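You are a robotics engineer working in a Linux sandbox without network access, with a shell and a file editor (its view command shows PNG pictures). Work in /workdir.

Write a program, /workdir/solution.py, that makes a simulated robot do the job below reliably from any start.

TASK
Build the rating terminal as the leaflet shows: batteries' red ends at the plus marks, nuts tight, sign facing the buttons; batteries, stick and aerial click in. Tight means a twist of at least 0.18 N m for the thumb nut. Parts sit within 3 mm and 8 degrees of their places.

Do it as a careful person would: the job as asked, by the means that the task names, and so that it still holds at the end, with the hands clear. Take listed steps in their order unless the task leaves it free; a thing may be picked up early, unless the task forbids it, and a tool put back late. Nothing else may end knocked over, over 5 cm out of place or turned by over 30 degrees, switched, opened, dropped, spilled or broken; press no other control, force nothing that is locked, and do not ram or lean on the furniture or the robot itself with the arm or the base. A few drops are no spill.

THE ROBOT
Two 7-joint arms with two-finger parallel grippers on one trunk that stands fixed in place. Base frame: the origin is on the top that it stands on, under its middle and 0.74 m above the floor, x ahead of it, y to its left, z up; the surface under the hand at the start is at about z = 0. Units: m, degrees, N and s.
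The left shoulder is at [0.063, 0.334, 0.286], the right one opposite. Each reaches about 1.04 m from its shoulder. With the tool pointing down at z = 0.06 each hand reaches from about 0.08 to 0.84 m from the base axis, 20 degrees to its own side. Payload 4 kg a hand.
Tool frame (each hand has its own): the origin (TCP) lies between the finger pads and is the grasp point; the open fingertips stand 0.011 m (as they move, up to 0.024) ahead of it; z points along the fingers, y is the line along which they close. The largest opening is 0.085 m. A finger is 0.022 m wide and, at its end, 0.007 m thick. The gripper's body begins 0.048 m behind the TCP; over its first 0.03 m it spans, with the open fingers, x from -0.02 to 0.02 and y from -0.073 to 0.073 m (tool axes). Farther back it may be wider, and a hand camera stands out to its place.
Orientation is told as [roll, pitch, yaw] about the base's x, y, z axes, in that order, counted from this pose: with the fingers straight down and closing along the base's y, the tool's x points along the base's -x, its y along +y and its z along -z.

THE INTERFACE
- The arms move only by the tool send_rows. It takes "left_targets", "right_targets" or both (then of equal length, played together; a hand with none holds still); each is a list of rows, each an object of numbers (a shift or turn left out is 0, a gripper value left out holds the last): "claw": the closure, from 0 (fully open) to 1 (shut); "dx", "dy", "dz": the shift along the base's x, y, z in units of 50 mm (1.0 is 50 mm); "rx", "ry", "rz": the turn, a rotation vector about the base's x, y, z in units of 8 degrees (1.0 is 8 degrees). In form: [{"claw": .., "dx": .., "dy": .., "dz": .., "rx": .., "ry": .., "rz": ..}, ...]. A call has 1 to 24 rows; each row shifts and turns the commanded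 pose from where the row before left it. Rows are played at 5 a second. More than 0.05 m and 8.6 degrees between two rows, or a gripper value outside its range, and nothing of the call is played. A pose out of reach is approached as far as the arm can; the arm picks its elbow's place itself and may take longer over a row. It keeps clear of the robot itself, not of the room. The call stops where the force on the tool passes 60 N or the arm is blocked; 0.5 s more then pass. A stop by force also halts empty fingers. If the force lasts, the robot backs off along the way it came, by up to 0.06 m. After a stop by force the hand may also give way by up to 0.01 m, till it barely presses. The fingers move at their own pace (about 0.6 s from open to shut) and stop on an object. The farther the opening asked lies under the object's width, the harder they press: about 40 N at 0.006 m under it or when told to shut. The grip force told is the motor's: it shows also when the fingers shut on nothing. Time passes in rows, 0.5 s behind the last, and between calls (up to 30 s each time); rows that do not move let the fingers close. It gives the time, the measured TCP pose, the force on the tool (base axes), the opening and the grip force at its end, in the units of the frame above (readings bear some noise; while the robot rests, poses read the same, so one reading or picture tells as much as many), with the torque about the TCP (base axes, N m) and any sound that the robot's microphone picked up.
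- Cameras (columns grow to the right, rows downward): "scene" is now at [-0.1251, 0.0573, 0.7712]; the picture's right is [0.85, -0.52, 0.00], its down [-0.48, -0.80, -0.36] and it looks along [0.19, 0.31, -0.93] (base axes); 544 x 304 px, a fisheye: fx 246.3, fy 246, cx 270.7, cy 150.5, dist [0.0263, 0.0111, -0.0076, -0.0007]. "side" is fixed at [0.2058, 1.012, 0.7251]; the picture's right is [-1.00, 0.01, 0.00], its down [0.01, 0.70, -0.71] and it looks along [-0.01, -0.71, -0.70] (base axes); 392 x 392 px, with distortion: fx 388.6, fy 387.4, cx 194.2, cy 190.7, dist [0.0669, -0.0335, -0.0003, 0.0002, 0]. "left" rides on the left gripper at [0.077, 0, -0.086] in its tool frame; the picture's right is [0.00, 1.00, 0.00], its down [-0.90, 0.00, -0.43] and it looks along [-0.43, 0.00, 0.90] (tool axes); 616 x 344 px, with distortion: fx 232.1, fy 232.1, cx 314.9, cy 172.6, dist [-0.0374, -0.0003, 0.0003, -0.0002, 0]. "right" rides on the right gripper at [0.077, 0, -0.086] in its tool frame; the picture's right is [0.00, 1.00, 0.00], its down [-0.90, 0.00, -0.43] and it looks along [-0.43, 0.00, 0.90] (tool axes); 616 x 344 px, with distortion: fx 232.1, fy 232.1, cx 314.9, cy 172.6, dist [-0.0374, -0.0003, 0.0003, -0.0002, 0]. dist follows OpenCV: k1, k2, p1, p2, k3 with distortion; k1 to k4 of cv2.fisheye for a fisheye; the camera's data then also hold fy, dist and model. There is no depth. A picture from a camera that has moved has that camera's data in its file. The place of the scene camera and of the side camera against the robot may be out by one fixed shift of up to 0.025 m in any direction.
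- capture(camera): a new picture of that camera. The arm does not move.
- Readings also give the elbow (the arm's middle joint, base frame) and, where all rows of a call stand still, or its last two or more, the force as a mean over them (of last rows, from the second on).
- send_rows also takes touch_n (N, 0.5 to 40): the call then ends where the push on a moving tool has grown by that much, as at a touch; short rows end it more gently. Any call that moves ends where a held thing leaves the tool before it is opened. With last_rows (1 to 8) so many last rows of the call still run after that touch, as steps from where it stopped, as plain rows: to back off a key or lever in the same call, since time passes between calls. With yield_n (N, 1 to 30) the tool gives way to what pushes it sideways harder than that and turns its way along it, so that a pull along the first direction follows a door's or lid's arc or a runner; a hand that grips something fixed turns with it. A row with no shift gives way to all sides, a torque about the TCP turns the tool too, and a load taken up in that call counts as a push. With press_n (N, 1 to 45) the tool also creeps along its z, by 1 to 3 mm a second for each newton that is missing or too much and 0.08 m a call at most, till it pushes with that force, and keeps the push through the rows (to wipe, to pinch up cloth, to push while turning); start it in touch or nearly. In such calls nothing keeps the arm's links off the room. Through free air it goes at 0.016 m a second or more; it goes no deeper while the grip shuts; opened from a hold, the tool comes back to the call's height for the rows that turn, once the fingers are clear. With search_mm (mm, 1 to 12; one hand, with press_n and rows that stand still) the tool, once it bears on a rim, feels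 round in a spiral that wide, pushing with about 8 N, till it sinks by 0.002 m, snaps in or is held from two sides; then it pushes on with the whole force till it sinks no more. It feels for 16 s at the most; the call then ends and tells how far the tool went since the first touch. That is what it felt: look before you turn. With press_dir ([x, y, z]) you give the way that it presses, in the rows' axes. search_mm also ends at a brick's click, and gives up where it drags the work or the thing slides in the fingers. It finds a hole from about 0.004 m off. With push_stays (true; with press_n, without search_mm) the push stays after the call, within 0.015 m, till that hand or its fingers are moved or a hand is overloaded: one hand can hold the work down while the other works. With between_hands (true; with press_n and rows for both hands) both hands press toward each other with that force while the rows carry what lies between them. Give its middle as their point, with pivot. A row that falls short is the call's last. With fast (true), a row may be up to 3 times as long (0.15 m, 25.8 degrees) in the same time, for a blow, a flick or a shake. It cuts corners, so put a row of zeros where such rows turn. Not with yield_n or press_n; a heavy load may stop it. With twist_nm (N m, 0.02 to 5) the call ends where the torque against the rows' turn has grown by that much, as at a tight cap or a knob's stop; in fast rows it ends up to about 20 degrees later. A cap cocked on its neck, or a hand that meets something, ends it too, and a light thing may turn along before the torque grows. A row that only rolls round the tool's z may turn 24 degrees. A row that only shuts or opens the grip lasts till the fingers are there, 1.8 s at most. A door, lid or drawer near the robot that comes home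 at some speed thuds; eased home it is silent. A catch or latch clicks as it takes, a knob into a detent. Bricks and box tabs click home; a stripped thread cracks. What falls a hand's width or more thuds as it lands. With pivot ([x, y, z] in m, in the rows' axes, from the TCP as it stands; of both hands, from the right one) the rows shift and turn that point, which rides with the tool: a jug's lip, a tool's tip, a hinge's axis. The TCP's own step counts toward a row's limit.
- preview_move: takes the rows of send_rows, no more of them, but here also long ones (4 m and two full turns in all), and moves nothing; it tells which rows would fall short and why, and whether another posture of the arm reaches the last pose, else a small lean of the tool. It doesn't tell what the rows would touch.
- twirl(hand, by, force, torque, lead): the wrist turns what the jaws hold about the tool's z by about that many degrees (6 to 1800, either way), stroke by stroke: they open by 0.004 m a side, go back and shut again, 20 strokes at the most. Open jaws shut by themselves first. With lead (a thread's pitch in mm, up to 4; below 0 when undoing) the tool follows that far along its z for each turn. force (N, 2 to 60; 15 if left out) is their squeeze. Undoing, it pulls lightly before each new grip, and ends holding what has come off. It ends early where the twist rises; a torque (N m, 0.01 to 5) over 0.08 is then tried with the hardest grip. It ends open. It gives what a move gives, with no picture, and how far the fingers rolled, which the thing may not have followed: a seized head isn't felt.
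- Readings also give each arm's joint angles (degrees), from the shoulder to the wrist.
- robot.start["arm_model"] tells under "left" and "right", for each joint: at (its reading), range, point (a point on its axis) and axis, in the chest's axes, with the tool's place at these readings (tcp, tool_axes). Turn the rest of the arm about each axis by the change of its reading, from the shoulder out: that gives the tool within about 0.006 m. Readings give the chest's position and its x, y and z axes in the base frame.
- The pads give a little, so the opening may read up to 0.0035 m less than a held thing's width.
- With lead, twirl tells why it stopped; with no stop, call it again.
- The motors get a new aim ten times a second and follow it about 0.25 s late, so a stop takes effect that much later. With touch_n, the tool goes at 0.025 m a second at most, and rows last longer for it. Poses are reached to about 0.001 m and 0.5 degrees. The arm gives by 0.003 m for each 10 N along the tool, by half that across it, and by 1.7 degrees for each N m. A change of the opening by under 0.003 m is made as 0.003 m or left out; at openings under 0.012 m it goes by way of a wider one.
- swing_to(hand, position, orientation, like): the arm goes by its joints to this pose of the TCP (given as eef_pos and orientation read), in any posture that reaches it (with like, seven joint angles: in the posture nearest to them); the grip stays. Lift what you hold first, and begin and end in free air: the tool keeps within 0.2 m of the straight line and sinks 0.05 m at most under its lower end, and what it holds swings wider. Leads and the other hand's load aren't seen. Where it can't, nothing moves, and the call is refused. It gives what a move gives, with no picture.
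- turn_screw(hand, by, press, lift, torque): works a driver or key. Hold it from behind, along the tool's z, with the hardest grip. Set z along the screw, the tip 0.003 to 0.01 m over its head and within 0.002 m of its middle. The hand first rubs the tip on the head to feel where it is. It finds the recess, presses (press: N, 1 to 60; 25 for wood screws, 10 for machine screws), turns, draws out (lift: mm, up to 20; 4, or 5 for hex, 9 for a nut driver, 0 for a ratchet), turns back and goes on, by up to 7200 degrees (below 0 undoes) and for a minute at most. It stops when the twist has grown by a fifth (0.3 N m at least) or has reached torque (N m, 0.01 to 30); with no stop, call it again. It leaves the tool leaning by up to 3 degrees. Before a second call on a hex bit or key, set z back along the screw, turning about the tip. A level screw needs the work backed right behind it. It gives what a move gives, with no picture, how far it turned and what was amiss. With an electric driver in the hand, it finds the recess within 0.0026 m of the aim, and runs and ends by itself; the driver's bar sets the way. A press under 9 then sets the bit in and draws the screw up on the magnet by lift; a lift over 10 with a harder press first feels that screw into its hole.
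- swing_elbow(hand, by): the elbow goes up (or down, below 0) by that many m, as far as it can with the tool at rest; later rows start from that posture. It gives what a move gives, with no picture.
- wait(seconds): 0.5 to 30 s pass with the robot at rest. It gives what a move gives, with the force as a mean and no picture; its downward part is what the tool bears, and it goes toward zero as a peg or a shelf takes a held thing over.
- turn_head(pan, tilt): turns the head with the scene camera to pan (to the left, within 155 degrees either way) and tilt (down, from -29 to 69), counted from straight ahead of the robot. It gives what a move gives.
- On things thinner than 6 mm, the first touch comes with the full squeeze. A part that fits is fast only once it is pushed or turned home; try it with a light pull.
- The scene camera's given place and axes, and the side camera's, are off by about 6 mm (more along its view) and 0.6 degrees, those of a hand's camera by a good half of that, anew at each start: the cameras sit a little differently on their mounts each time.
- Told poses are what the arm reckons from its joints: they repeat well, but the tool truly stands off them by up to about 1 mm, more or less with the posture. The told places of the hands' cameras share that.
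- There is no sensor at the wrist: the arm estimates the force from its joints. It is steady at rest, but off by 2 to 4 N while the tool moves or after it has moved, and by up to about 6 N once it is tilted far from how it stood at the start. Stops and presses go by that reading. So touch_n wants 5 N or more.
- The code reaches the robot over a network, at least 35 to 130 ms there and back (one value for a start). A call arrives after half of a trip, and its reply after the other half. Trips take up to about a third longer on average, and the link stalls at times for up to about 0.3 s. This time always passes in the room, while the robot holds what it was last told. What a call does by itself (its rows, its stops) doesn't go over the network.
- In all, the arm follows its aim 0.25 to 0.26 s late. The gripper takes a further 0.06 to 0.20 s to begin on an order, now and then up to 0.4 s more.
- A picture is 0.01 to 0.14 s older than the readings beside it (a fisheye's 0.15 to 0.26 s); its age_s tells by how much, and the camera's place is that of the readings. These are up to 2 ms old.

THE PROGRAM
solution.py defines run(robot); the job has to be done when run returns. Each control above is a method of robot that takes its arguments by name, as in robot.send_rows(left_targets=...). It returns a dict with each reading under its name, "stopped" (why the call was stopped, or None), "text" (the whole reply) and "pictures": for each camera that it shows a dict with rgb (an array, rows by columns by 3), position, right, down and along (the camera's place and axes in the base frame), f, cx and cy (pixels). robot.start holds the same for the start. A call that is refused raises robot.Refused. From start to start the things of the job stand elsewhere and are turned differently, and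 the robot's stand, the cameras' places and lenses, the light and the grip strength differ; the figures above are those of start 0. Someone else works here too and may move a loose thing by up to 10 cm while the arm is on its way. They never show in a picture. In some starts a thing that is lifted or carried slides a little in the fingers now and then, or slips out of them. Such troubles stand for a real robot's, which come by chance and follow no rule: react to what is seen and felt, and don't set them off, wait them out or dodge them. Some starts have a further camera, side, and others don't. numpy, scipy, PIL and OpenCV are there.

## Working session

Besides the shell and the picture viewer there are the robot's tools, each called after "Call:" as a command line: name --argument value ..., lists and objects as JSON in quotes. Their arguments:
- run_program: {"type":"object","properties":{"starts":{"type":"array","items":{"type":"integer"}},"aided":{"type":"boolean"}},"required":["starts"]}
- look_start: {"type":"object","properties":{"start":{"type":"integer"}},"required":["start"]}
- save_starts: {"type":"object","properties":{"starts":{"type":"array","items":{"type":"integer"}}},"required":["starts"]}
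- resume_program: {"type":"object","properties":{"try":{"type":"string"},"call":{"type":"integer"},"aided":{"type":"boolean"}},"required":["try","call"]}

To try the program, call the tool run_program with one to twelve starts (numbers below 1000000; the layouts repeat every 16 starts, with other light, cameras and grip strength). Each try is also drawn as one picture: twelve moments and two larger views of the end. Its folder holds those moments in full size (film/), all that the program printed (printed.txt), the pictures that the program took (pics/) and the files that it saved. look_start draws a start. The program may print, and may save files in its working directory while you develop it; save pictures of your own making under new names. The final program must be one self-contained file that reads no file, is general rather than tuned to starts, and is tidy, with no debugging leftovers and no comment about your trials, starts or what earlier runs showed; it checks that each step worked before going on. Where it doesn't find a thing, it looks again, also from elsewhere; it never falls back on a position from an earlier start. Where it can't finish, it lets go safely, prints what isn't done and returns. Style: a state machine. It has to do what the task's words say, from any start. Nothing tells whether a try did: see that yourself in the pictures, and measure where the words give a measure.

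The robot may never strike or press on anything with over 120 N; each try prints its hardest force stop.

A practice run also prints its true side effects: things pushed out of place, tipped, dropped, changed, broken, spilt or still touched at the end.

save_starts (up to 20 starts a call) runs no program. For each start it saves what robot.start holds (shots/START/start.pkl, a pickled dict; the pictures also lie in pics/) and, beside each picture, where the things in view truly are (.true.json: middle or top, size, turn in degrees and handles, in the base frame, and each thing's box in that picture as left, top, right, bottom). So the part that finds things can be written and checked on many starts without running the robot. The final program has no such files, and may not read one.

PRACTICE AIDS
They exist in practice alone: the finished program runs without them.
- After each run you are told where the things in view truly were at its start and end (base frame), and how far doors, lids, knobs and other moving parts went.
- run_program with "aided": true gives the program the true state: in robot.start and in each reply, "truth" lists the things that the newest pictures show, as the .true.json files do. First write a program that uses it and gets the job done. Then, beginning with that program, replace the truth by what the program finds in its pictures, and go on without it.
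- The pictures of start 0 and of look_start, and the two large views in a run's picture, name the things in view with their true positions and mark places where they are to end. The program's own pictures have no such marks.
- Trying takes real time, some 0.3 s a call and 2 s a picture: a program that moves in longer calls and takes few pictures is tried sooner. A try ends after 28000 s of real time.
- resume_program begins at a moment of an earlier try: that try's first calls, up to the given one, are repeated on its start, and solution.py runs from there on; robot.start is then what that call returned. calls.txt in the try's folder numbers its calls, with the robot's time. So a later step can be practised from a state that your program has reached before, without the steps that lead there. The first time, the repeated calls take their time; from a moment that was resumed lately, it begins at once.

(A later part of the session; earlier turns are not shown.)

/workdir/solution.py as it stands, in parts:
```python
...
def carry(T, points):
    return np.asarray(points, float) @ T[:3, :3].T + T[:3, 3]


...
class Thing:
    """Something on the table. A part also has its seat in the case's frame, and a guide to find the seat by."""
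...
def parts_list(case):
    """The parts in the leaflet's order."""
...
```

Call:
run_program --starts '[209,210,212,213,214,215,216,217,218,219,220,227]'

```text
start 209: the program ran to its end; ended at 1192 s after 665 calls; force stops 0; side effects: none; picture: runs/075_start209/film.png
truly, at the start (base frame, m): terminal case middle [0.245, 0.266, 0.022], turned -88.0 degrees; switch board middle [0.308, 0.558, 0.02], turned -116.0 degrees; face plate middle [0.203, 0.642, 0.024], turned -112.0 degrees; one-star button middle [0.083, -0.002, 0.015], turned 107.0 degrees; two-star button middle [0.226, 0.083, 0.02], turned -93.0 degrees; three-star button middle [0.101, -0.161, 0.015], turned -85.0 degrees; four-star button middle [0.224, 0.034, 0.02], turned -93.0 degrees; five-star button middle [0.222, -0.016, 0.02], turned -93.0 degrees; counter sign middle [0.386, -0.024, 0.05], turned -93.0 degrees; battery middle [0.122, 0.116, 0.007], turned -52.0 degrees; battery middle [0.455, -0.046, 0.007], turned 30.0 degrees; battery middle [0.345, 0.069, 0.019], turned -97.0 degrees; thumb nut middle [0.296, 0.056, 0.019], turned -142.0 degrees; thumb nut middle [0.232, -0.11, 0.019], turned -101.0 degrees; memory stick middle [0.38, 0.066, 0.025], turned -93.0 degrees; aerial middle [0.372, -0.113, 0.052], turned -93.0 degrees
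truly, at the end (base frame, m): terminal case middle [0.25, 0.263, 0.022], turned -92.0 degrees; switch board middle [0.216, 0.264, 0.018], turned 88.0 degrees; face plate middle [0.25, 0.263, 0.04], turned -92.0 degrees; one-star button middle [0.219, 0.348, 0.032], turned 60.0 degrees; two-star button middle [0.217, 0.306, 0.032], turned -79.0 degrees; three-star button middle [0.216, 0.264, 0.032], turned 138.0 degrees; four-star button middle [0.215, 0.222, 0.032], turned -76.0 degrees; five-star button middle [0.213, 0.18, 0.032], turned -79.0 degrees; counter sign middle [0.296, 0.26, 0.074], turned -93.0 degrees; battery middle [0.284, 0.195, 0.019], turned -94.0 degrees; battery middle [0.289, 0.329, 0.02], turned -91.0 degrees; battery middle [0.286, 0.262, 0.019], turned -93.0 degrees; thumb nut middle [0.291, 0.375, 0.041], turned 96.0 degrees; thumb nut middle [0.282, 0.149, 0.041], turned -105.0 degrees; memory stick middle [0.299, 0.327, 0.06], turned -92.0 degrees; aerial middle [0.293, 0.194, 0.078], turned -50.0 degrees
The terminal is built.

start 210: the program ran to its end; ended at 1230 s after 675 calls; force stops 0; side effects: none; picture: runs/075_start210/film.png
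truly, at the start (base frame, m): terminal case middle [0.253, 0.193, 0.022], turned 11.0 degrees; switch board middle [0.356, 0.427, 0.02], turned -75.0 degrees; face plate middle [0.227, 0.464, 0.023], turned 107.0 degrees; one-star button middle [0.169, -0.078, 0.015], turned 69.0 degrees; two-star button middle [0.236, -0.061, 0.02], turned -90.0 degrees; three-star button middle [0.196, -0.251, 0.015], turned 166.0 degrees; four-star button middle [0.236, -0.111, 0.02], turned -90.0 degrees; five-star button middle [0.236, -0.161, 0.02], turned -90.0 degrees; counter sign middle [0.401, -0.161, 0.05], turned -90.0 degrees; battery middle [0.128, -0.029, 0.007], turned 24.0 degrees; battery middle [0.117, -0.225, 0.007], turned 34.0 degrees; battery middle [0.353, -0.317, 0.007], turned -18.0 degrees; thumb nut middle [0.344, -0.116, 0.019], turned -90.0 degrees; thumb nut middle [0.305, -0.231, 0.019], turned 25.0 degrees; memory stick middle [0.391, -0.071, 0.025], turned -90.0 degrees; aerial middle [0.391, -0.251, 0.052], turned -90.0 degrees
truly, at the end (base frame, m): terminal case middle [0.251, 0.181, 0.022], turned 19.0 degrees; switch board middle [0.262, 0.149, 0.018], turned -161.0 degrees; face plate middle [0.25, 0.181, 0.04], turned 20.0 degrees; one-star button middle [0.183, 0.122, 0.032], turned 74.0 degrees; two-star button middle [0.222, 0.136, 0.032], turned -85.0 degrees; three-star button middle [0.262, 0.149, 0.032], turned 161.0 degrees; four-star button middle [0.302, 0.163, 0.032], turned -57.0 degrees; five-star button middle [0.341, 0.177, 0.032], turned -57.0 degrees; counter sign middle [0.234, 0.224, 0.073], turned 20.0 degrees; battery middle [0.176, 0.193, 0.019], turned 21.0 degrees; battery middle [0.239, 0.215, 0.019], turned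 20.0 degrees; battery middle [0.302, 0.237, 0.019], turned 19.0 degrees; thumb nut middle [0.132, 0.177, 0.041], turned 85.0 degrees; thumb nut middle [0.345, 0.253, 0.041], turned 116.0 degrees; memory stick middle [0.171, 0.201, 0.06], turned 20.0 degrees; aerial middle [0.298, 0.247, 0.078], turned -40.0 degrees
The terminal is built.

start 212: the program ran to its end; ended at 1311 s after 703 calls; force stops 0; side effects: none; picture: runs/075_start212/film.png
truly, at the start (base frame, m): terminal case middle [0.305, 0.256, 0.022], turned -91.0 degrees; switch board middle [0.361, 0.526, 0.02], turned -87.0 degrees; face plate middle [0.207, 0.604, 0.022], turned 115.0 degrees; one-star button middle [0.042, 0.072, 0.015], turned -180.0 degrees; two-star button middle [0.105, 0.058, 0.015], turned -18.0 degrees; three-star button middle [0.131, -0.147, 0.015], turned 149.0 degrees; four-star button middle [0.215, 0.025, 0.02], turned -90.0 degrees; five-star button middle [0.215, -0.025, 0.02], turned -90.0 degrees; counter sign middle [0.38, -0.025, 0.05], turned -90.0 degrees; battery middle [0.129, 0.229, 0.007], turned 129.0 degrees; battery middle [0.321, -0.211, 0.007], turned 94.0 degrees; battery middle [0.275, 0.052, 0.019], turned 173.0 degrees; thumb nut middle [0.334, 0.05, 0.019], turned 5.0 degrees; thumb nut middle [0.333, -0.108, 0.019], turned 16.0 degrees; memory stick middle [0.37, 0.065, 0.025], turned -90.0 degrees; aerial middle [0.37, -0.115, 0.052], turned -90.0 degrees
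truly, at the end (base frame, m): terminal case middle [0.304, 0.255, 0.022], turned -91.0 degrees; switch board middle [0.27, 0.255, 0.018], turned -91.0 degrees; face plate middle [0.304, 0.255, 0.04], turned -91.0 degrees; one-star button middle [0.271, 0.34, 0.032], turned -90.0 degrees; two-star button middle [0.27, 0.298, 0.032], turned -34.0 degrees; three-star button middle [0.27, 0.255, 0.032], turned 179.0 degrees; four-star button middle [0.27, 0.214, 0.032], turned -75.0 degrees; five-star button middle [0.269, 0.171, 0.032], turned -75.0 degrees; counter sign middle [0.348, 0.254, 0.073], turned -91.0 degrees; battery middle [0.339, 0.188, 0.019], turned -89.0 degrees; battery middle [0.34, 0.255, 0.019], turned -91.0 degrees; battery middle [0.34, 0.322, 0.019], turned -92.0 degrees; thumb nut middle [0.339, 0.142, 0.041], turned -23.0 degrees; thumb nut middle [0.341, 0.368, 0.041], turned 152.0 degrees; memory stick middle [0.351, 0.323, 0.06], turned -90.0 degrees; aerial middle [0.349, 0.187, 0.078], turned -63.0 degrees
The terminal is built.

start 213: the program ran to its end; ended at 1310 s after 702 calls; force stops 0; side effects: none; picture: runs/075_start213/film.png
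truly, at the start (base frame, m): terminal case middle [0.32, 0.218, 0.022], turned 73.0 degrees; switch board middle [0.348, 0.581, 0.02], turned -76.0 degrees; face plate middle [0.224, 0.551, 0.024], turned -76.0 degrees; one-star button middle [0.215, -0.125, 0.02], turned -90.0 degrees; two-star button middle [0.121, 0.106, 0.015], turned 30.0 degrees; three-star button middle [0.287, -0.288, 0.015], turned -73.0 degrees; four-star button middle [0.173, -0.033, 0.015], turned 96.0 degrees; five-star button middle [0.126, -0.088, 0.015], turned 70.0 degrees; counter sign middle [0.38, -0.075, 0.05], turned -90.0 degrees; battery middle [0.123, -0.212, 0.007], turned 158.0 degrees; battery middle [0.302, 0.021, 0.019], turned 41.0 degrees; battery middle [0.455, -0.143, 0.007], turned 129.0 degrees; thumb nut middle [0.346, -0.056, 0.019], turned 29.0 degrees; thumb nut middle [0.291, -0.222, 0.007], turned -170.0 degrees; memory stick middle [0.37, 0.015, 0.025], turned -90.0 degrees; aerial middle [0.37, -0.165, 0.052], turned -90.0 degrees
truly, at the end (base frame, m): terminal case middle [0.319, 0.217, 0.022], turned 73.0 degrees; switch board middle [0.352, 0.208, 0.018], turned -107.0 degrees; face plate middle [0.32, 0.217, 0.04], turned 74.0 degrees; one-star button middle [0.328, 0.127, 0.032], turned -62.0 degrees; two-star button middle [0.34, 0.167, 0.032], turned -1.0 degrees; three-star button middle [0.352, 0.208, 0.032], turned 91.0 degrees; four-star button middle [0.364, 0.248, 0.032], turned 42.0 degrees; five-star button middle [0.376, 0.288, 0.032], turned 173.0 degrees; counter sign middle [0.276, 0.23, 0.074], turned 74.0 degrees; battery middle [0.285, 0.228, 0.019], turned 74.0 degrees; battery middle [0.266, 0.163, 0.019], turned 74.0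 degrees; battery middle [0.304, 0.292, 0.019], turned 74.0 degrees; thumb nut middle [0.253, 0.119, 0.041], turned 69.0 degrees; thumb nut middle [0.317, 0.336, 0.041], turned 77.0 degrees; memory stick middle [0.257, 0.166, 0.06], turned 73.0 degrees; aerial middle [0.295, 0.295, 0.078], turned -48.0 degrees
The terminal is built.

start 214: the program ran to its end; ended at 1258 s after 677 calls; force stops 0; side effects: none; picture: runs/075_start214/film.png
truly, at the start (base frame, m): terminal case middle [0.302, 0.067, 0.022], turned 101.0 degrees; switch board middle [0.449, 0.421, 0.02], turned -79.0 degrees; face plate middle [0.267, 0.409, 0.024], turned 180.0 degrees; one-star button middle [0.215, -0.275, 0.02], turned -90.0 degrees; two-star button middle [0.137, 0.014, 0.015], turned -168.0 degrees; three-star button middle [0.046, -0.171, 0.015], turned 70.0 degrees; four-star button middle [0.176, -0.173, 0.015], turned -146.0 degrees; five-star button middle [0.107, -0.162, 0.015], turned -179.0 degrees; counter sign middle [0.38, -0.225, 0.05], turned -90.0 degrees; battery middle [0.3, -0.217, 0.019], turned 179.0 degrees; battery middle [0.316, -0.394, 0.007], turned 1.0 degrees; battery middle [0.444, -0.234, 0.007], turned -124.0 degrees; thumb nut middle [0.271, -0.12, 0.019], turned -106.0 degrees; thumb nut middle [0.315, -0.279, 0.019], turned 136.0 degrees; memory stick middle [0.37, -0.135, 0.025], turned -90.0 degrees; aerial middle [0.37, -0.315, 0.052], turned -90.0 degrees
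truly, at the end (base frame, m): terminal case middle [0.302, 0.067, 0.022], turned 100.0 degrees; switch board middle [0.336, 0.074, 0.018], turned -80.0 degrees; face plate middle [0.302, 0.067, 0.04], turned 100.0 degrees; one-star button middle [0.351, -0.009, 0.032], turned -65.0 degrees; two-star button middle [0.344, 0.032, 0.032], turned -173.0 degrees; three-star button middle [0.336, 0.074, 0.032], turned 80.0 degrees; four-star button middle [0.328, 0.115, 0.032], turned 1.0 degrees; five-star button middle [0.321, 0.156, 0.032], turned -155.0 degrees; counter sign middle [0.259, 0.059, 0.073], turned 100.0 degrees; battery middle [0.279, -0.005, 0.019], turned 100.0 degrees; battery middle [0.255, 0.126, 0.019], turned 101.0 degrees; thumb nut middle [0.246, 0.172, 0.041], turned -139.0 degrees; thumb nut middle [0.287, -0.051, 0.041], turned 157.0 degrees; memory stick middle [0.269, -0.006, 0.06], turned 102.0 degrees; aerial middle [0.245, 0.125, 0.078], turned -20.0 degrees; four-star tile middle [0.237, 0.772, 0.041], turned -90.0 degrees
The terminal is built.

start 215: the program ran to its end; ended at 1474 s after 818 calls; force stops 0; side effects: none; picture: runs/075_start215/film.png
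truly, at the start (base frame, m): terminal case middle [0.275, 0.289, 0.022], turned 0.0 degrees; switch board middle [0.325, 0.546, 0.02], turned -112.0 degrees; face plate middle [0.208, 0.594, 0.024], turned -112.0 degrees; one-star button middle [0.102, -0.066, 0.015], turned -143.0 degrees; two-star button middle [0.267, 0.084, 0.015], turned 73.0 degrees; three-star button middle [0.091, -0.162, 0.015], turned -67.0 degrees; four-star button middle [0.054, 0.119, 0.015], turned 106.0 degrees; five-star button middle [0.221, -0.054, 0.02], turned -91.0 degrees; counter sign middle [0.386, -0.055, 0.05], turned -91.0 degrees; battery middle [0.236, -0.201, 0.007], turned -6.0 degrees; battery middle [0.455, -0.134, 0.007], turned 93.0 degrees; battery middle [0.481, -0.064, 0.007], turned 105.0 degrees; thumb nut middle [0.33, -0.01, 0.019], turned -91.0 degrees; thumb nut middle [0.356, -0.092, 0.019], turned -15.0 degrees; memory stick middle [0.377, 0.035, 0.025], turned -91.0 degrees; aerial middle [0.376, -0.145, 0.052], turned -91.0 degrees
truly, at the end (base frame, m): terminal case middle [0.316, 0.247, 0.022], turned -24.0 degrees; switch board middle [0.302, 0.217, 0.018], turned 156.0 degrees; face plate middle [0.316, 0.247, 0.04], turned -24.0 degrees; one-star button middle [0.225, 0.25, 0.032], turned -167.0 degrees; two-star button middle [0.264, 0.234, 0.032], turned -8.0 degrees; three-star button middle [0.302, 0.217, 0.032], turned 74.0 degrees; four-star button middle [0.34, 0.2, 0.032], turned 23.0 degrees; five-star button middle [0.379, 0.183, 0.032], turned -69.0 degrees; counter sign middle [0.334, 0.288, 0.073], turned -24.0 degrees; battery middle [0.269, 0.307, 0.019], turned -24.0 degrees; battery middle [0.392, 0.253, 0.019], turned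 -24.0 degrees; battery middle [0.33, 0.28, 0.019], turned -23.0 degrees; thumb nut middle [0.434, 0.235, 0.041], turned -112.0 degrees; thumb nut middle [0.227, 0.326, 0.041], turned 163.0 degrees; memory stick middle [0.273, 0.317, 0.06], turned -24.0 degrees; aerial middle [0.396, 0.262, 0.078], turned -40.0 degrees
The terminal is built.

start 216: the program ran to its end; ended at 1265 s after 695 calls; force stops 0; side effects: none; picture: runs/075_start216/film.png
truly, at the start (base frame, m): terminal case middle [0.245, 0.167, 0.022], turned -94.0 degrees; switch board middle [0.347, 0.507, 0.02], turned -86.0 degrees; face plate middle [0.173, 0.565, 0.023], turned 121.0 degrees; one-star button middle [0.202, -0.243, 0.015], turned 13.0 degrees; two-star button middle [0.102, -0.009, 0.015], turned 130.0 degrees; three-star button middle [0.354, -0.305, 0.015], turned -130.0 degrees; four-star button middle [0.23, -0.077, 0.02], turned -86.0 degrees; five-star button middle [0.07, -0.111, 0.015], turned -94.0 degrees; counter sign middle [0.398, -0.116, 0.05], turned -86.0 degrees; battery middle [0.245, -0.017, 0.019], turned -172.0 degrees; battery middle [0.124, 0.037, 0.007], turned 24.0 degrees; battery middle [0.466, -0.184, 0.007], turned -101.0 degrees; thumb nut middle [0.338, -0.075, 0.019], turned -86.0 degrees; thumb nut middle [0.37, -0.156, 0.019], turned -164.0 degrees; memory stick middle [0.382, -0.027, 0.025], turned -86.0 degrees; aerial middle [0.394, -0.207, 0.052], turned -86.0 degrees
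truly, at the end (base frame, m): terminal case middle [0.245, 0.168, 0.022], turned -93.0 degrees; switch board middle [0.211, 0.169, 0.018], turned -93.0 degrees; face plate middle [0.245, 0.167, 0.04], turned -93.0 degrees; one-star button middle [0.216, 0.253, 0.032], turned -20.0 degrees; two-star button middle [0.213, 0.212, 0.032], turned -173.0 degrees; three-star button middle [0.211, 0.17, 0.032], turned -75.0 degrees; four-star button middle [0.208, 0.128, 0.032], turned -75.0 degrees; five-star button middle [0.205, 0.085, 0.032], turned -67.0 degrees; counter sign middle [0.29, 0.165, 0.074], turned -93.0 degrees; battery middle [0.285, 0.232, 0.019], turned -94.0 degrees; battery middle [0.281, 0.165, 0.019], turned -92.0 degrees; battery middle [0.277, 0.099, 0.019], turned -94.0 degrees; thumb nut middle [0.274, 0.053, 0.041], turned -112.0 degrees; thumb nut middle [0.287, 0.278, 0.041], turned -113.0 degrees; memory stick middle [0.294, 0.232, 0.06], turned -92.0 degrees; aerial middle [0.287, 0.098, 0.078], turned -44.0 degrees
The terminal is built.

start 217: the program ran to its end; ended at 1226 s after 674 calls; force stops 0; side effects: none; picture: runs/075_start217/film.png
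truly, at the start (base frame, m): terminal case middle [0.293, 0.235, 0.022], turned 85.0 degrees; switch board middle [0.345, 0.547, 0.02], turned -78.0 degrees; face plate middle [0.163, 0.565, 0.025], turned -169.0 degrees; one-star button middle [0.132, -0.146, 0.016], turned -33.0 degrees; two-star button middle [0.134, 0.033, 0.016], turned 163.0 degrees; three-star button middle [0.386, -0.266, 0.015], turned 64.0 degrees; four-star button middle [0.169, -0.025, 0.02], turned -91.0 degrees; five-star button middle [0.168, -0.075, 0.02], turned -91.0 degrees; counter sign middle [0.333, -0.077, 0.05], turned -91.0 degrees; battery middle [0.198, -0.243, 0.007], turned -153.0 degrees; battery middle [0.257, -0.187, 0.019], turned 174.0 degrees; battery middle [0.169, 0.142, 0.007], turned -20.0 degrees; thumb nut middle [0.277, -0.031, 0.019], turned -91.0 degrees; thumb nut middle [0.276, -0.121, 0.019], turned -91.0 degrees; memory stick middle [0.325, 0.013, 0.025], turned -91.0 degrees; aerial middle [0.322, -0.167, 0.052], turned -91.0 degrees
truly, at the end (base frame, m): terminal case middle [0.294, 0.225, 0.022], turned 96.0 degrees; switch board middle [0.327, 0.228, 0.018], turned -84.0 degrees; face plate middle [0.294, 0.224, 0.04], turned 96.0 degrees; one-star button middle [0.336, 0.144, 0.032], turned 130.0 degrees; two-star button middle [0.332, 0.186, 0.032], turned -124.0 degrees; three-star button middle [0.328, 0.228, 0.032], turned 131.0 degrees; four-star button middle [0.323, 0.27, 0.032], turned -85.0 degrees; five-star button middle [0.319, 0.311, 0.032], turned 51.0 degrees; counter sign middle [0.25, 0.219, 0.073], turned 96.0 degrees; battery middle [0.251, 0.287, 0.019], turned 95.0 degrees; battery middle [0.265, 0.154, 0.019],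 turned 97.0 degrees; battery middle [0.258, 0.221, 0.019], turned 98.0 degrees; thumb nut middle [0.27, 0.108, 0.041], turned -80.0 degrees; thumb nut middle [0.246, 0.333, 0.041], turned -72.0 degrees; memory stick middle [0.256, 0.152, 0.06], turned 97.0 degrees; aerial middle [0.241, 0.286, 0.078], turned -55.0 degrees
The terminal is built.

start 218: the program ran to its end; ended at 1393 s after 750 calls; force stops 0; side effects: none; picture: runs/075_start218/film.png
truly, at the start (base frame, m): terminal case middle [0.227, 0.257, 0.022], turned 92.0 degrees; switch board middle [0.391, 0.559, 0.02], turned -91.0 degrees; face plate middle [0.201, 0.577, 0.024], turned -4.0 degrees; one-star button middle [0.084, -0.132, 0.015], turned -138.0 degrees; two-star button middle [0.153, 0.065, 0.02], turned -87.0 degrees; three-star button middle [0.096, -0.22, 0.015], turned -17.0 degrees; four-star button middle [0.155, 0.015, 0.02], turned -87.0 degrees; five-star button middle [0.158, -0.035, 0.02], turned -87.0 degrees; counter sign middle [0.323, -0.026, 0.05], turned -87.0 degrees; battery middle [0.274, -0.252, 0.007], turned -175.0 degrees; battery middle [0.07, -0.045, 0.007], turned 81.0 degrees; battery middle [0.271, -0.143, 0.019], turned 45.0 degrees; thumb nut middle [0.261, 0.05, 0.019], turned 58.0 degrees; thumb nut middle [0.259, -0.045, 0.019], turned 63.0 degrees; memory stick middle [0.308, 0.063, 0.025], turned -87.0 degrees; aerial middle [0.318, -0.117, 0.052], turned -87.0 degrees
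truly, at the end (base frame, m): terminal case middle [0.288, 0.266, 0.022], turned 68.0 degrees; switch board middle [0.32, 0.253, 0.018], turned -112.0 degrees; face plate middle [0.289, 0.266, 0.04], turned 68.0 degrees; one-star button middle [0.288, 0.176, 0.032], turned -115.0 degrees; two-star button middle [0.304, 0.215, 0.032], turned -110.0 degrees; three-star button middle [0.32, 0.253, 0.032], turned 136.0 degrees; four-star button middle [0.336, 0.292, 0.032], turned -110.0 degrees; five-star button middle [0.352, 0.331, 0.032], turned 117.0 degrees; counter sign middle [0.248, 0.283, 0.073], turned 68.0 degrees; battery middle [0.23, 0.217, 0.019], turned 68.0 degrees; battery middle [0.255, 0.279, 0.019], turned 68.0 degrees; battery middle [0.28, 0.341, 0.019], turned 67.0 degrees; thumb nut middle [0.298, 0.384, 0.041], turned 101.0 degrees; thumb nut middle [0.212, 0.175, 0.041], turned 30.0 degrees; memory stick middle [0.221, 0.22, 0.06], turned 68.0 degrees; aerial middle [0.271, 0.345, 0.078], turned 57.0 degrees
The terminal is built.

start 219: the program ran to its end; ended at 1180 s after 663 calls; force stops 0; side effects: none; picture: runs/075_start219/film.png
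truly, at the start (base frame, m): terminal case middle [0.269, 0.263, 0.022], turned -96.0 degrees; switch board middle [0.313, 0.621, 0.02], turned -77.0 degrees; face plate middle [0.117, 0.61, 0.024], turned -44.0 degrees; one-star button middle [0.215, -0.075, 0.02], turned -90.0 degrees; two-star button middle [0.09, 0.135, 0.015], turned -52.0 degrees; three-star button middle [0.146, -0.118, 0.015], turned 88.0 degrees; four-star button middle [0.215, 0.025, 0.02], turned -90.0 degrees; five-star button middle [0.074, 0.045, 0.015], turned 83.0 degrees; counter sign middle [0.38, -0.025, 0.05], turned -90.0 degrees; battery middle [0.42, -0.142, 0.013], turned 153.0 degrees; battery middle [0.437, -0.091, 0.007], turned -45.0 degrees; battery middle [0.308, -0.18, 0.007], turned 76.0 degrees; thumb nut middle [0.323, 0.02, 0.019], turned -90.0 degrees; thumb nut middle [0.301, -0.103, 0.019], turned 51.0 degrees; memory stick middle [0.37, 0.065, 0.025], turned -90.0 degrees; aerial middle [0.37, -0.115, 0.052], turned -90.0 degrees
truly, at the end (base frame, m): terminal case middle [0.268, 0.263, 0.022], turned -96.0 degrees; switch board middle [0.234, 0.267, 0.018], turned -96.0 degrees; face plate middle [0.268, 0.264, 0.04], turned -96.0 degrees; one-star button middle [0.243, 0.351, 0.032], turned 40.0 degrees; two-star button middle [0.239, 0.309, 0.032], turned -73.0 degrees; three-star button middle [0.234, 0.268, 0.032], turned -144.0 degrees; four-star button middle [0.23, 0.225, 0.032], turned -81.0 degrees; five-star button middle [0.226, 0.184, 0.032], turned 93.0 degrees; counter sign middle [0.314, 0.259, 0.074], turned -96.0 degrees; battery middle [0.304, 0.259, 0.019], turned -95.0 degrees; battery middle [0.297, 0.193, 0.019], turned -95.0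 degrees; battery middle [0.311, 0.326, 0.019], turned -95.0 degrees; thumb nut middle [0.292, 0.147, 0.041], turned -107.0 degrees; thumb nut middle [0.316, 0.372, 0.041], turned 35.0 degrees; memory stick middle [0.321, 0.326, 0.06], turned -97.0 degrees; aerial middle [0.307, 0.192, 0.078], turned -51.0 degrees
The terminal is built.

start 220: the program ran to its end; ended at 1316 s after 698 calls; force stops 0; side effects: none; picture: runs/075_start220/film.png
truly, at the start (base frame, m): terminal case middle [0.255, 0.341, 0.022], turned 180.0 degrees; switch board middle [0.265, 0.623, 0.02], turned -91.0 degrees; face plate middle [0.097, 0.599, 0.024], turned -75.0 degrees; one-star button middle [0.215, 0.025, 0.02], turned -90.0 degrees; two-star button middle [0.205, 0.217, 0.015], turned -27.0 degrees; three-star button middle [0.121, -0.041, 0.015], turned 144.0 degrees; four-star button middle [0.135, 0.187, 0.015], turned -16.0 degrees; five-star button middle [0.035, 0.079, 0.015], turned -98.0 degrees; counter sign middle [0.38, 0.075, 0.05], turned -90.0 degrees; battery middle [0.253, -0.09, 0.007], turned 42.0 degrees; battery middle [0.425, 0.103, 0.007], turned 106.0 degrees; battery middle [0.441, -0.023, 0.007], turned 30.0 degrees; thumb nut middle [0.323, 0.095, 0.019], turned 21.0 degrees; thumb nut middle [0.306, -0.022, 0.019], turned 116.0 degrees; memory stick middle [0.37, 0.165, 0.025], turned -90.0 degrees; aerial middle [0.37, -0.015, 0.052], turned -90.0 degrees
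truly, at the end (base frame, m): terminal case middle [0.295, 0.336, 0.022], turned -157.0 degrees; switch board middle [0.281, 0.367, 0.018], turned 23.0 degrees; face plate middle [0.296, 0.336, 0.04], turned -157.0 degrees; one-star button middle [0.358, 0.4, 0.032], turned -9.0 degrees; two-star button middle [0.32, 0.383, 0.032], turned -71.0 degrees; three-star button middle [0.282, 0.367, 0.032], turned -105.0 degrees; four-star button middle [0.243, 0.351, 0.032], turned 84.0 degrees; five-star button middle [0.204, 0.334, 0.032], turned 150.0 degrees; counter sign middle [0.315, 0.292, 0.073], turned -157.0 degrees; battery middle [0.371, 0.329, 0.019], turned -157.0 degrees; battery middle [0.248, 0.276, 0.019], turned -156.0 degrees; battery middle [0.309, 0.303, 0.019], turned -157.0 degrees; thumb nut middle [0.205, 0.258, 0.041], turned 135.0 degrees; thumb nut middle [0.413, 0.348, 0.041], turned 20.0 degrees; memory stick middle [0.375, 0.32, 0.06], turned -156.0 degrees; aerial middle [0.252, 0.267, 0.078], turned -66.0 degrees
The terminal is built.

start 227: the program ran to its end; ended at 1236 s after 677 calls; force stops 0; side effects: none; picture: runs/075_start227/film.png
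truly, at the start (base frame, m): terminal case middle [0.242, 0.405, 0.022], turned -100.0 degrees; switch board middle [0.396, 0.703, 0.02], turned -89.0 degrees; face plate middle [0.209, 0.749, 0.025], turned -172.0 degrees; one-star button middle [0.215, 0.025, 0.02], turned -90.0 degrees; two-star button middle [0.107, 0.253, 0.015], turned 16.0 degrees; three-star button middle [0.088, -0.053, 0.015], turned -139.0 degrees; four-star button middle [0.215, 0.125, 0.02], turned -90.0 degrees; five-star button middle [0.025, 0.151, 0.015], turned 33.0 degrees; counter sign middle [0.38, 0.075, 0.05], turned -90.0 degrees; battery middle [0.412, 0.267, 0.007], turned -108.0 degrees; battery middle [0.368, 0.337, 0.007], turned -83.0 degrees; battery middle [0.452, 0.032, 0.007], turned -25.0 degrees; thumb nut middle [0.323, 0.12, 0.019], turned -90.0 degrees; thumb nut middle [0.326, -0.021, 0.019], turned -106.0 degrees; memory stick middle [0.37, 0.165, 0.025], turned -90.0 degrees; aerial middle [0.37, -0.015, 0.052], turned -90.0 degrees
truly, at the end (base frame, m): terminal case middle [0.24, 0.406, 0.022], turned -99.0 degrees; switch board middle [0.206, 0.411, 0.018], turned -99.0 degrees; face plate middle [0.24, 0.406, 0.04], turned -99.0 degrees; one-star button middle [0.22, 0.494, 0.032], turned 66.0 degrees; two-star button middle [0.213, 0.452, 0.032], turned 112.0 degrees; three-star button middle [0.207, 0.411, 0.032], turned -14.0 degrees; four-star button middle [0.2, 0.37, 0.032], turned -40.0 degrees; five-star button middle [0.192, 0.328, 0.032], turned 24.0 degrees; counter sign middle [0.284, 0.399, 0.073], turned -99.0 degrees; battery middle [0.287, 0.466, 0.019], turned -101.0 degrees; battery middle [0.265, 0.334, 0.02], turned -101.0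 degrees; battery middle [0.276, 0.4, 0.019], turned -100.0 degrees; thumb nut middle [0.257, 0.288, 0.041], turned -77.0 degrees; thumb nut middle [0.294, 0.511, 0.041], turned -68.0 degrees; memory stick middle [0.296, 0.466, 0.06], turned -100.0 degrees; aerial middle [0.275, 0.333, 0.078], turned -85.0 degrees
The terminal is built.
```

```bash
cd /workdir; for d in runs/075_*; do echo "$d waits: $(grep wait $d/calls.txt | tr '\n' ';')"; done
BEFORE=470 python dev/batt.py 075 v/a.png 209 .245 .266 -88 210 .253 .193 11 212 .304 .255 -91 213 .32 .218 73 214 .302 .067 100 215 .275 .289 0 216 .245 .167 -94 217 .293 .235 85 218 .227 .257 92 219 .269 .263 -96 220 .255 .341 180 227 .242 .405 -100
python - <<'EOF'
import numpy as np, sys
sys.dont_write_bytecode = True
import solution as S
# end truths from the run's reply: case (x, y, yaw), then board, plate, 5 buttons, sign, batteries, nuts, stick, aerial (x, y in mm)
E = {
209: ((250,263,-92), [(216,264),(250,263),(219,348),(217,306),(216,264),(215,222),(213,180),(296,260),(284,195),(289,329),(286,262),(291,375),(282,149),(299,327),(293,194)]),
210: ((251,181,19), [(262,149),(250,181),(183,122),(222,136),(262,149),(302,163),(341,177),(234,224),(176,193),(239,215),(302,237),(132,177),(345,253),(171,201),(298,247)]),
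212: ((304,255,-91), [(270,255),(304,255),(271,340),(270,298),(270,255),(270,214),(269,171),(348,254),(339,188),(340,255),(340,322),(339,142),(341,368),(351,323),(349,187)]),
213: ((319,217,73), [(352,208),(320,217),(328,127),(340,167),(352,208),(364,248),(376,288),(276,230),(285,228),(266,163),(304,292),(253,119),(317,336),(257,166),(295,295)]),
214: ((302,67,100), [(336,74),(302,67),(351,-9),(344,32),(336,74),(328,115),(321,156),(259,59),(279,-5),(255,126),(246,172),(287,-51),(269,-6),(245,125)]),
215: ((316,247,-24), [(302,217),(316,247),(225,250),(264,234),(302,217),(340,200),(379,183),(334,288),(269,307),(392,253),(330,280),(434,235),(227,326),(273,317),(396,262)]),
216: ((245,168,-93), [(211,169),(245,167),(216,253),(213,212),(211,170),(208,128),(205,85),(290,165),(285,232),(281,165),(277,99),(274,53),(287,278),(294,232),(287,98)]),
217: ((294,225,96), [(327,228),(294,224),(336,144),(332,186),(328,228),(323,270),(319,311),(250,219),(251,287),(265,154),(258,221),(270,108),(246,333),(256,152),(241,286)]),
218: ((288,266,68), [(320,253),(289,266),(288,176),(304,215),(320,253),(336,292),(352,331),(248,283),(230,217),(255,279),(280,341),(298,384),(212,175),(221,220),(271,345)]),
219: ((268,263,-96), [(234,267),(268,264),(243,351),(239,309),(234,268),(230,225),(226,184),(314,259),(304,259),(297,193),(311,326),(292,147),(316,372),(321,326),(307,192)]),
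220: ((295,336,-157), [(281,367),(296,336),(358,400),(320,383),(282,367),(243,351),(204,334),(315,292),(371,329),(248,276),(309,303),(205,258),(413,348),(375,320),(252,267)]),
227: ((240,406,-99), [(206,411),(240,406),(220,494),(213,452),(207,411),(200,370),(192,328),(284,399),(287,466),(265,334),(276,400),(257,288),(294,511),(296,466),(275,333)])}
parts = S.parts_list(S.Thing("case", S.CASE_FINDER))
seats = np.array([S.carry(p.seat, p.shape.middle)[:2] for p in parts]) * 1000
for k, ((x, y, yaw), pts) in E.items():
    a = np.radians(yaw); R = np.array([[np.cos(a), -np.sin(a)], [np.sin(a), np.cos(a)]])
    d = np.linalg.norm(((np.array(pts) - (x, y)) @ R)[:, None] - seats, axis=2)
    i = d.min(1).argmax()
    print(k, 'worst %.1f mm' % d.min(1).max(), parts[d[i].argmin()].name)
EOF
python - <<'EOF'
import glob, cv2, numpy as np
tiles = []
for d in sorted(glob.glob('runs/075_*')):
    f = sorted(p for p in glob.glob(d + '/pics/*.png') if 'scene' not in p and 'side' not in p)[-1]
    im = cv2.resize(cv2.imread(f), None, fx=.7, fy=.7, interpolation=cv2.INTER_AREA)
    cv2.putText(im, d[-3:], (3, 18), 0, .7, (255, 0, 255), 2); tiles.append(im)
cv2.imwrite('v/b.png', np.vstack([np.hstack(tiles[i:i + 3]) for i in range(0, 12, 3)]))
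EOF
```

```text
runs/075_start209 waits: 
runs/075_start210 waits: 
runs/075_start212 waits: 
runs/075_start213 waits: 
runs/075_start214 waits: 
runs/075_start215 waits: 
runs/075_start216 waits: 
runs/075_start217 waits: 
runs/075_start218 waits: 
runs/075_start219 waits: 
runs/075_start220 waits: 
runs/075_start227 waits: 
209 worst 1.5 mm memory stick
210 worst 2.4 mm memory stick
212 worst 2.0 mm sign
213 worst 1.6 mm memory stick
214 worst 2.3 mm sign
215 worst 1.3 mm teal button
216 worst 1.9 mm green button
217 worst 2.1 mm sign
218 worst 2.7 mm sign
219 worst 1.5 mm switch board
220 worst 2.6 mm sign
227 worst 1.4 mm sign
```

View /workdir/v/a.png

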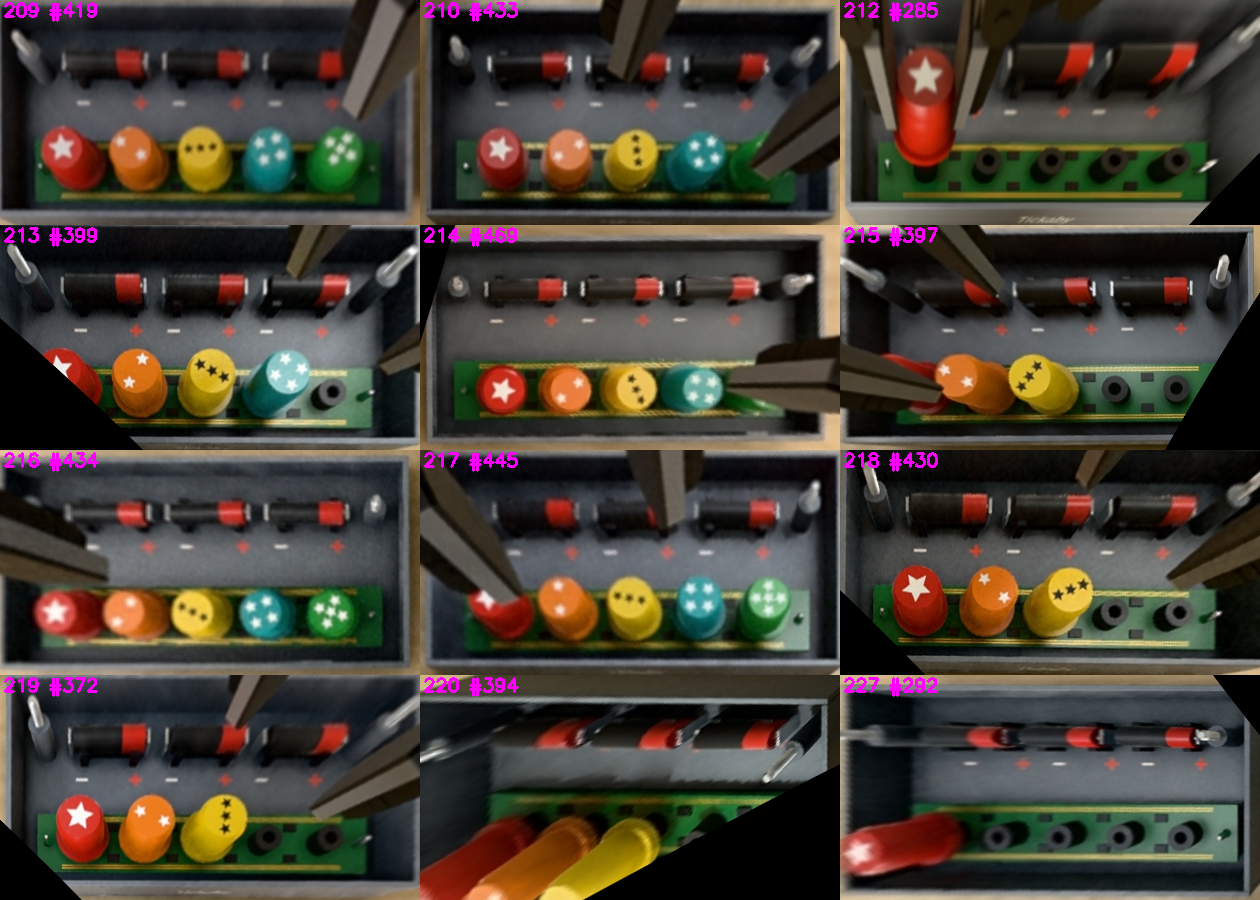

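View /workdir/v/b.png

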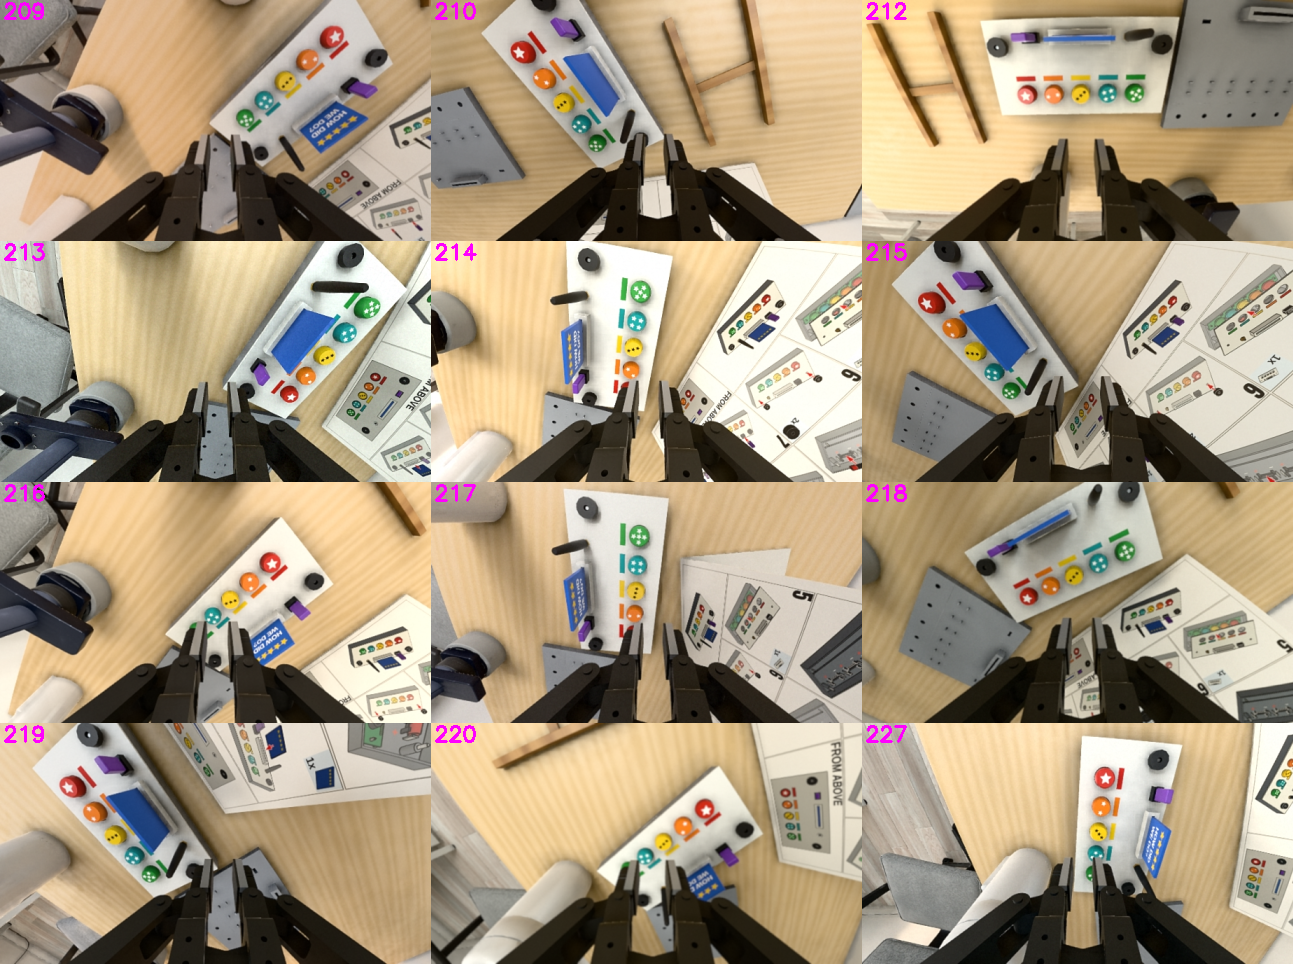

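```bash
cd /workdir && rm -rf __pycache__ && cmp solution.py runs/075_start227/solution.py && echo "solution.py is the file that ran"
```

```text
solution.py is the file that ran
```

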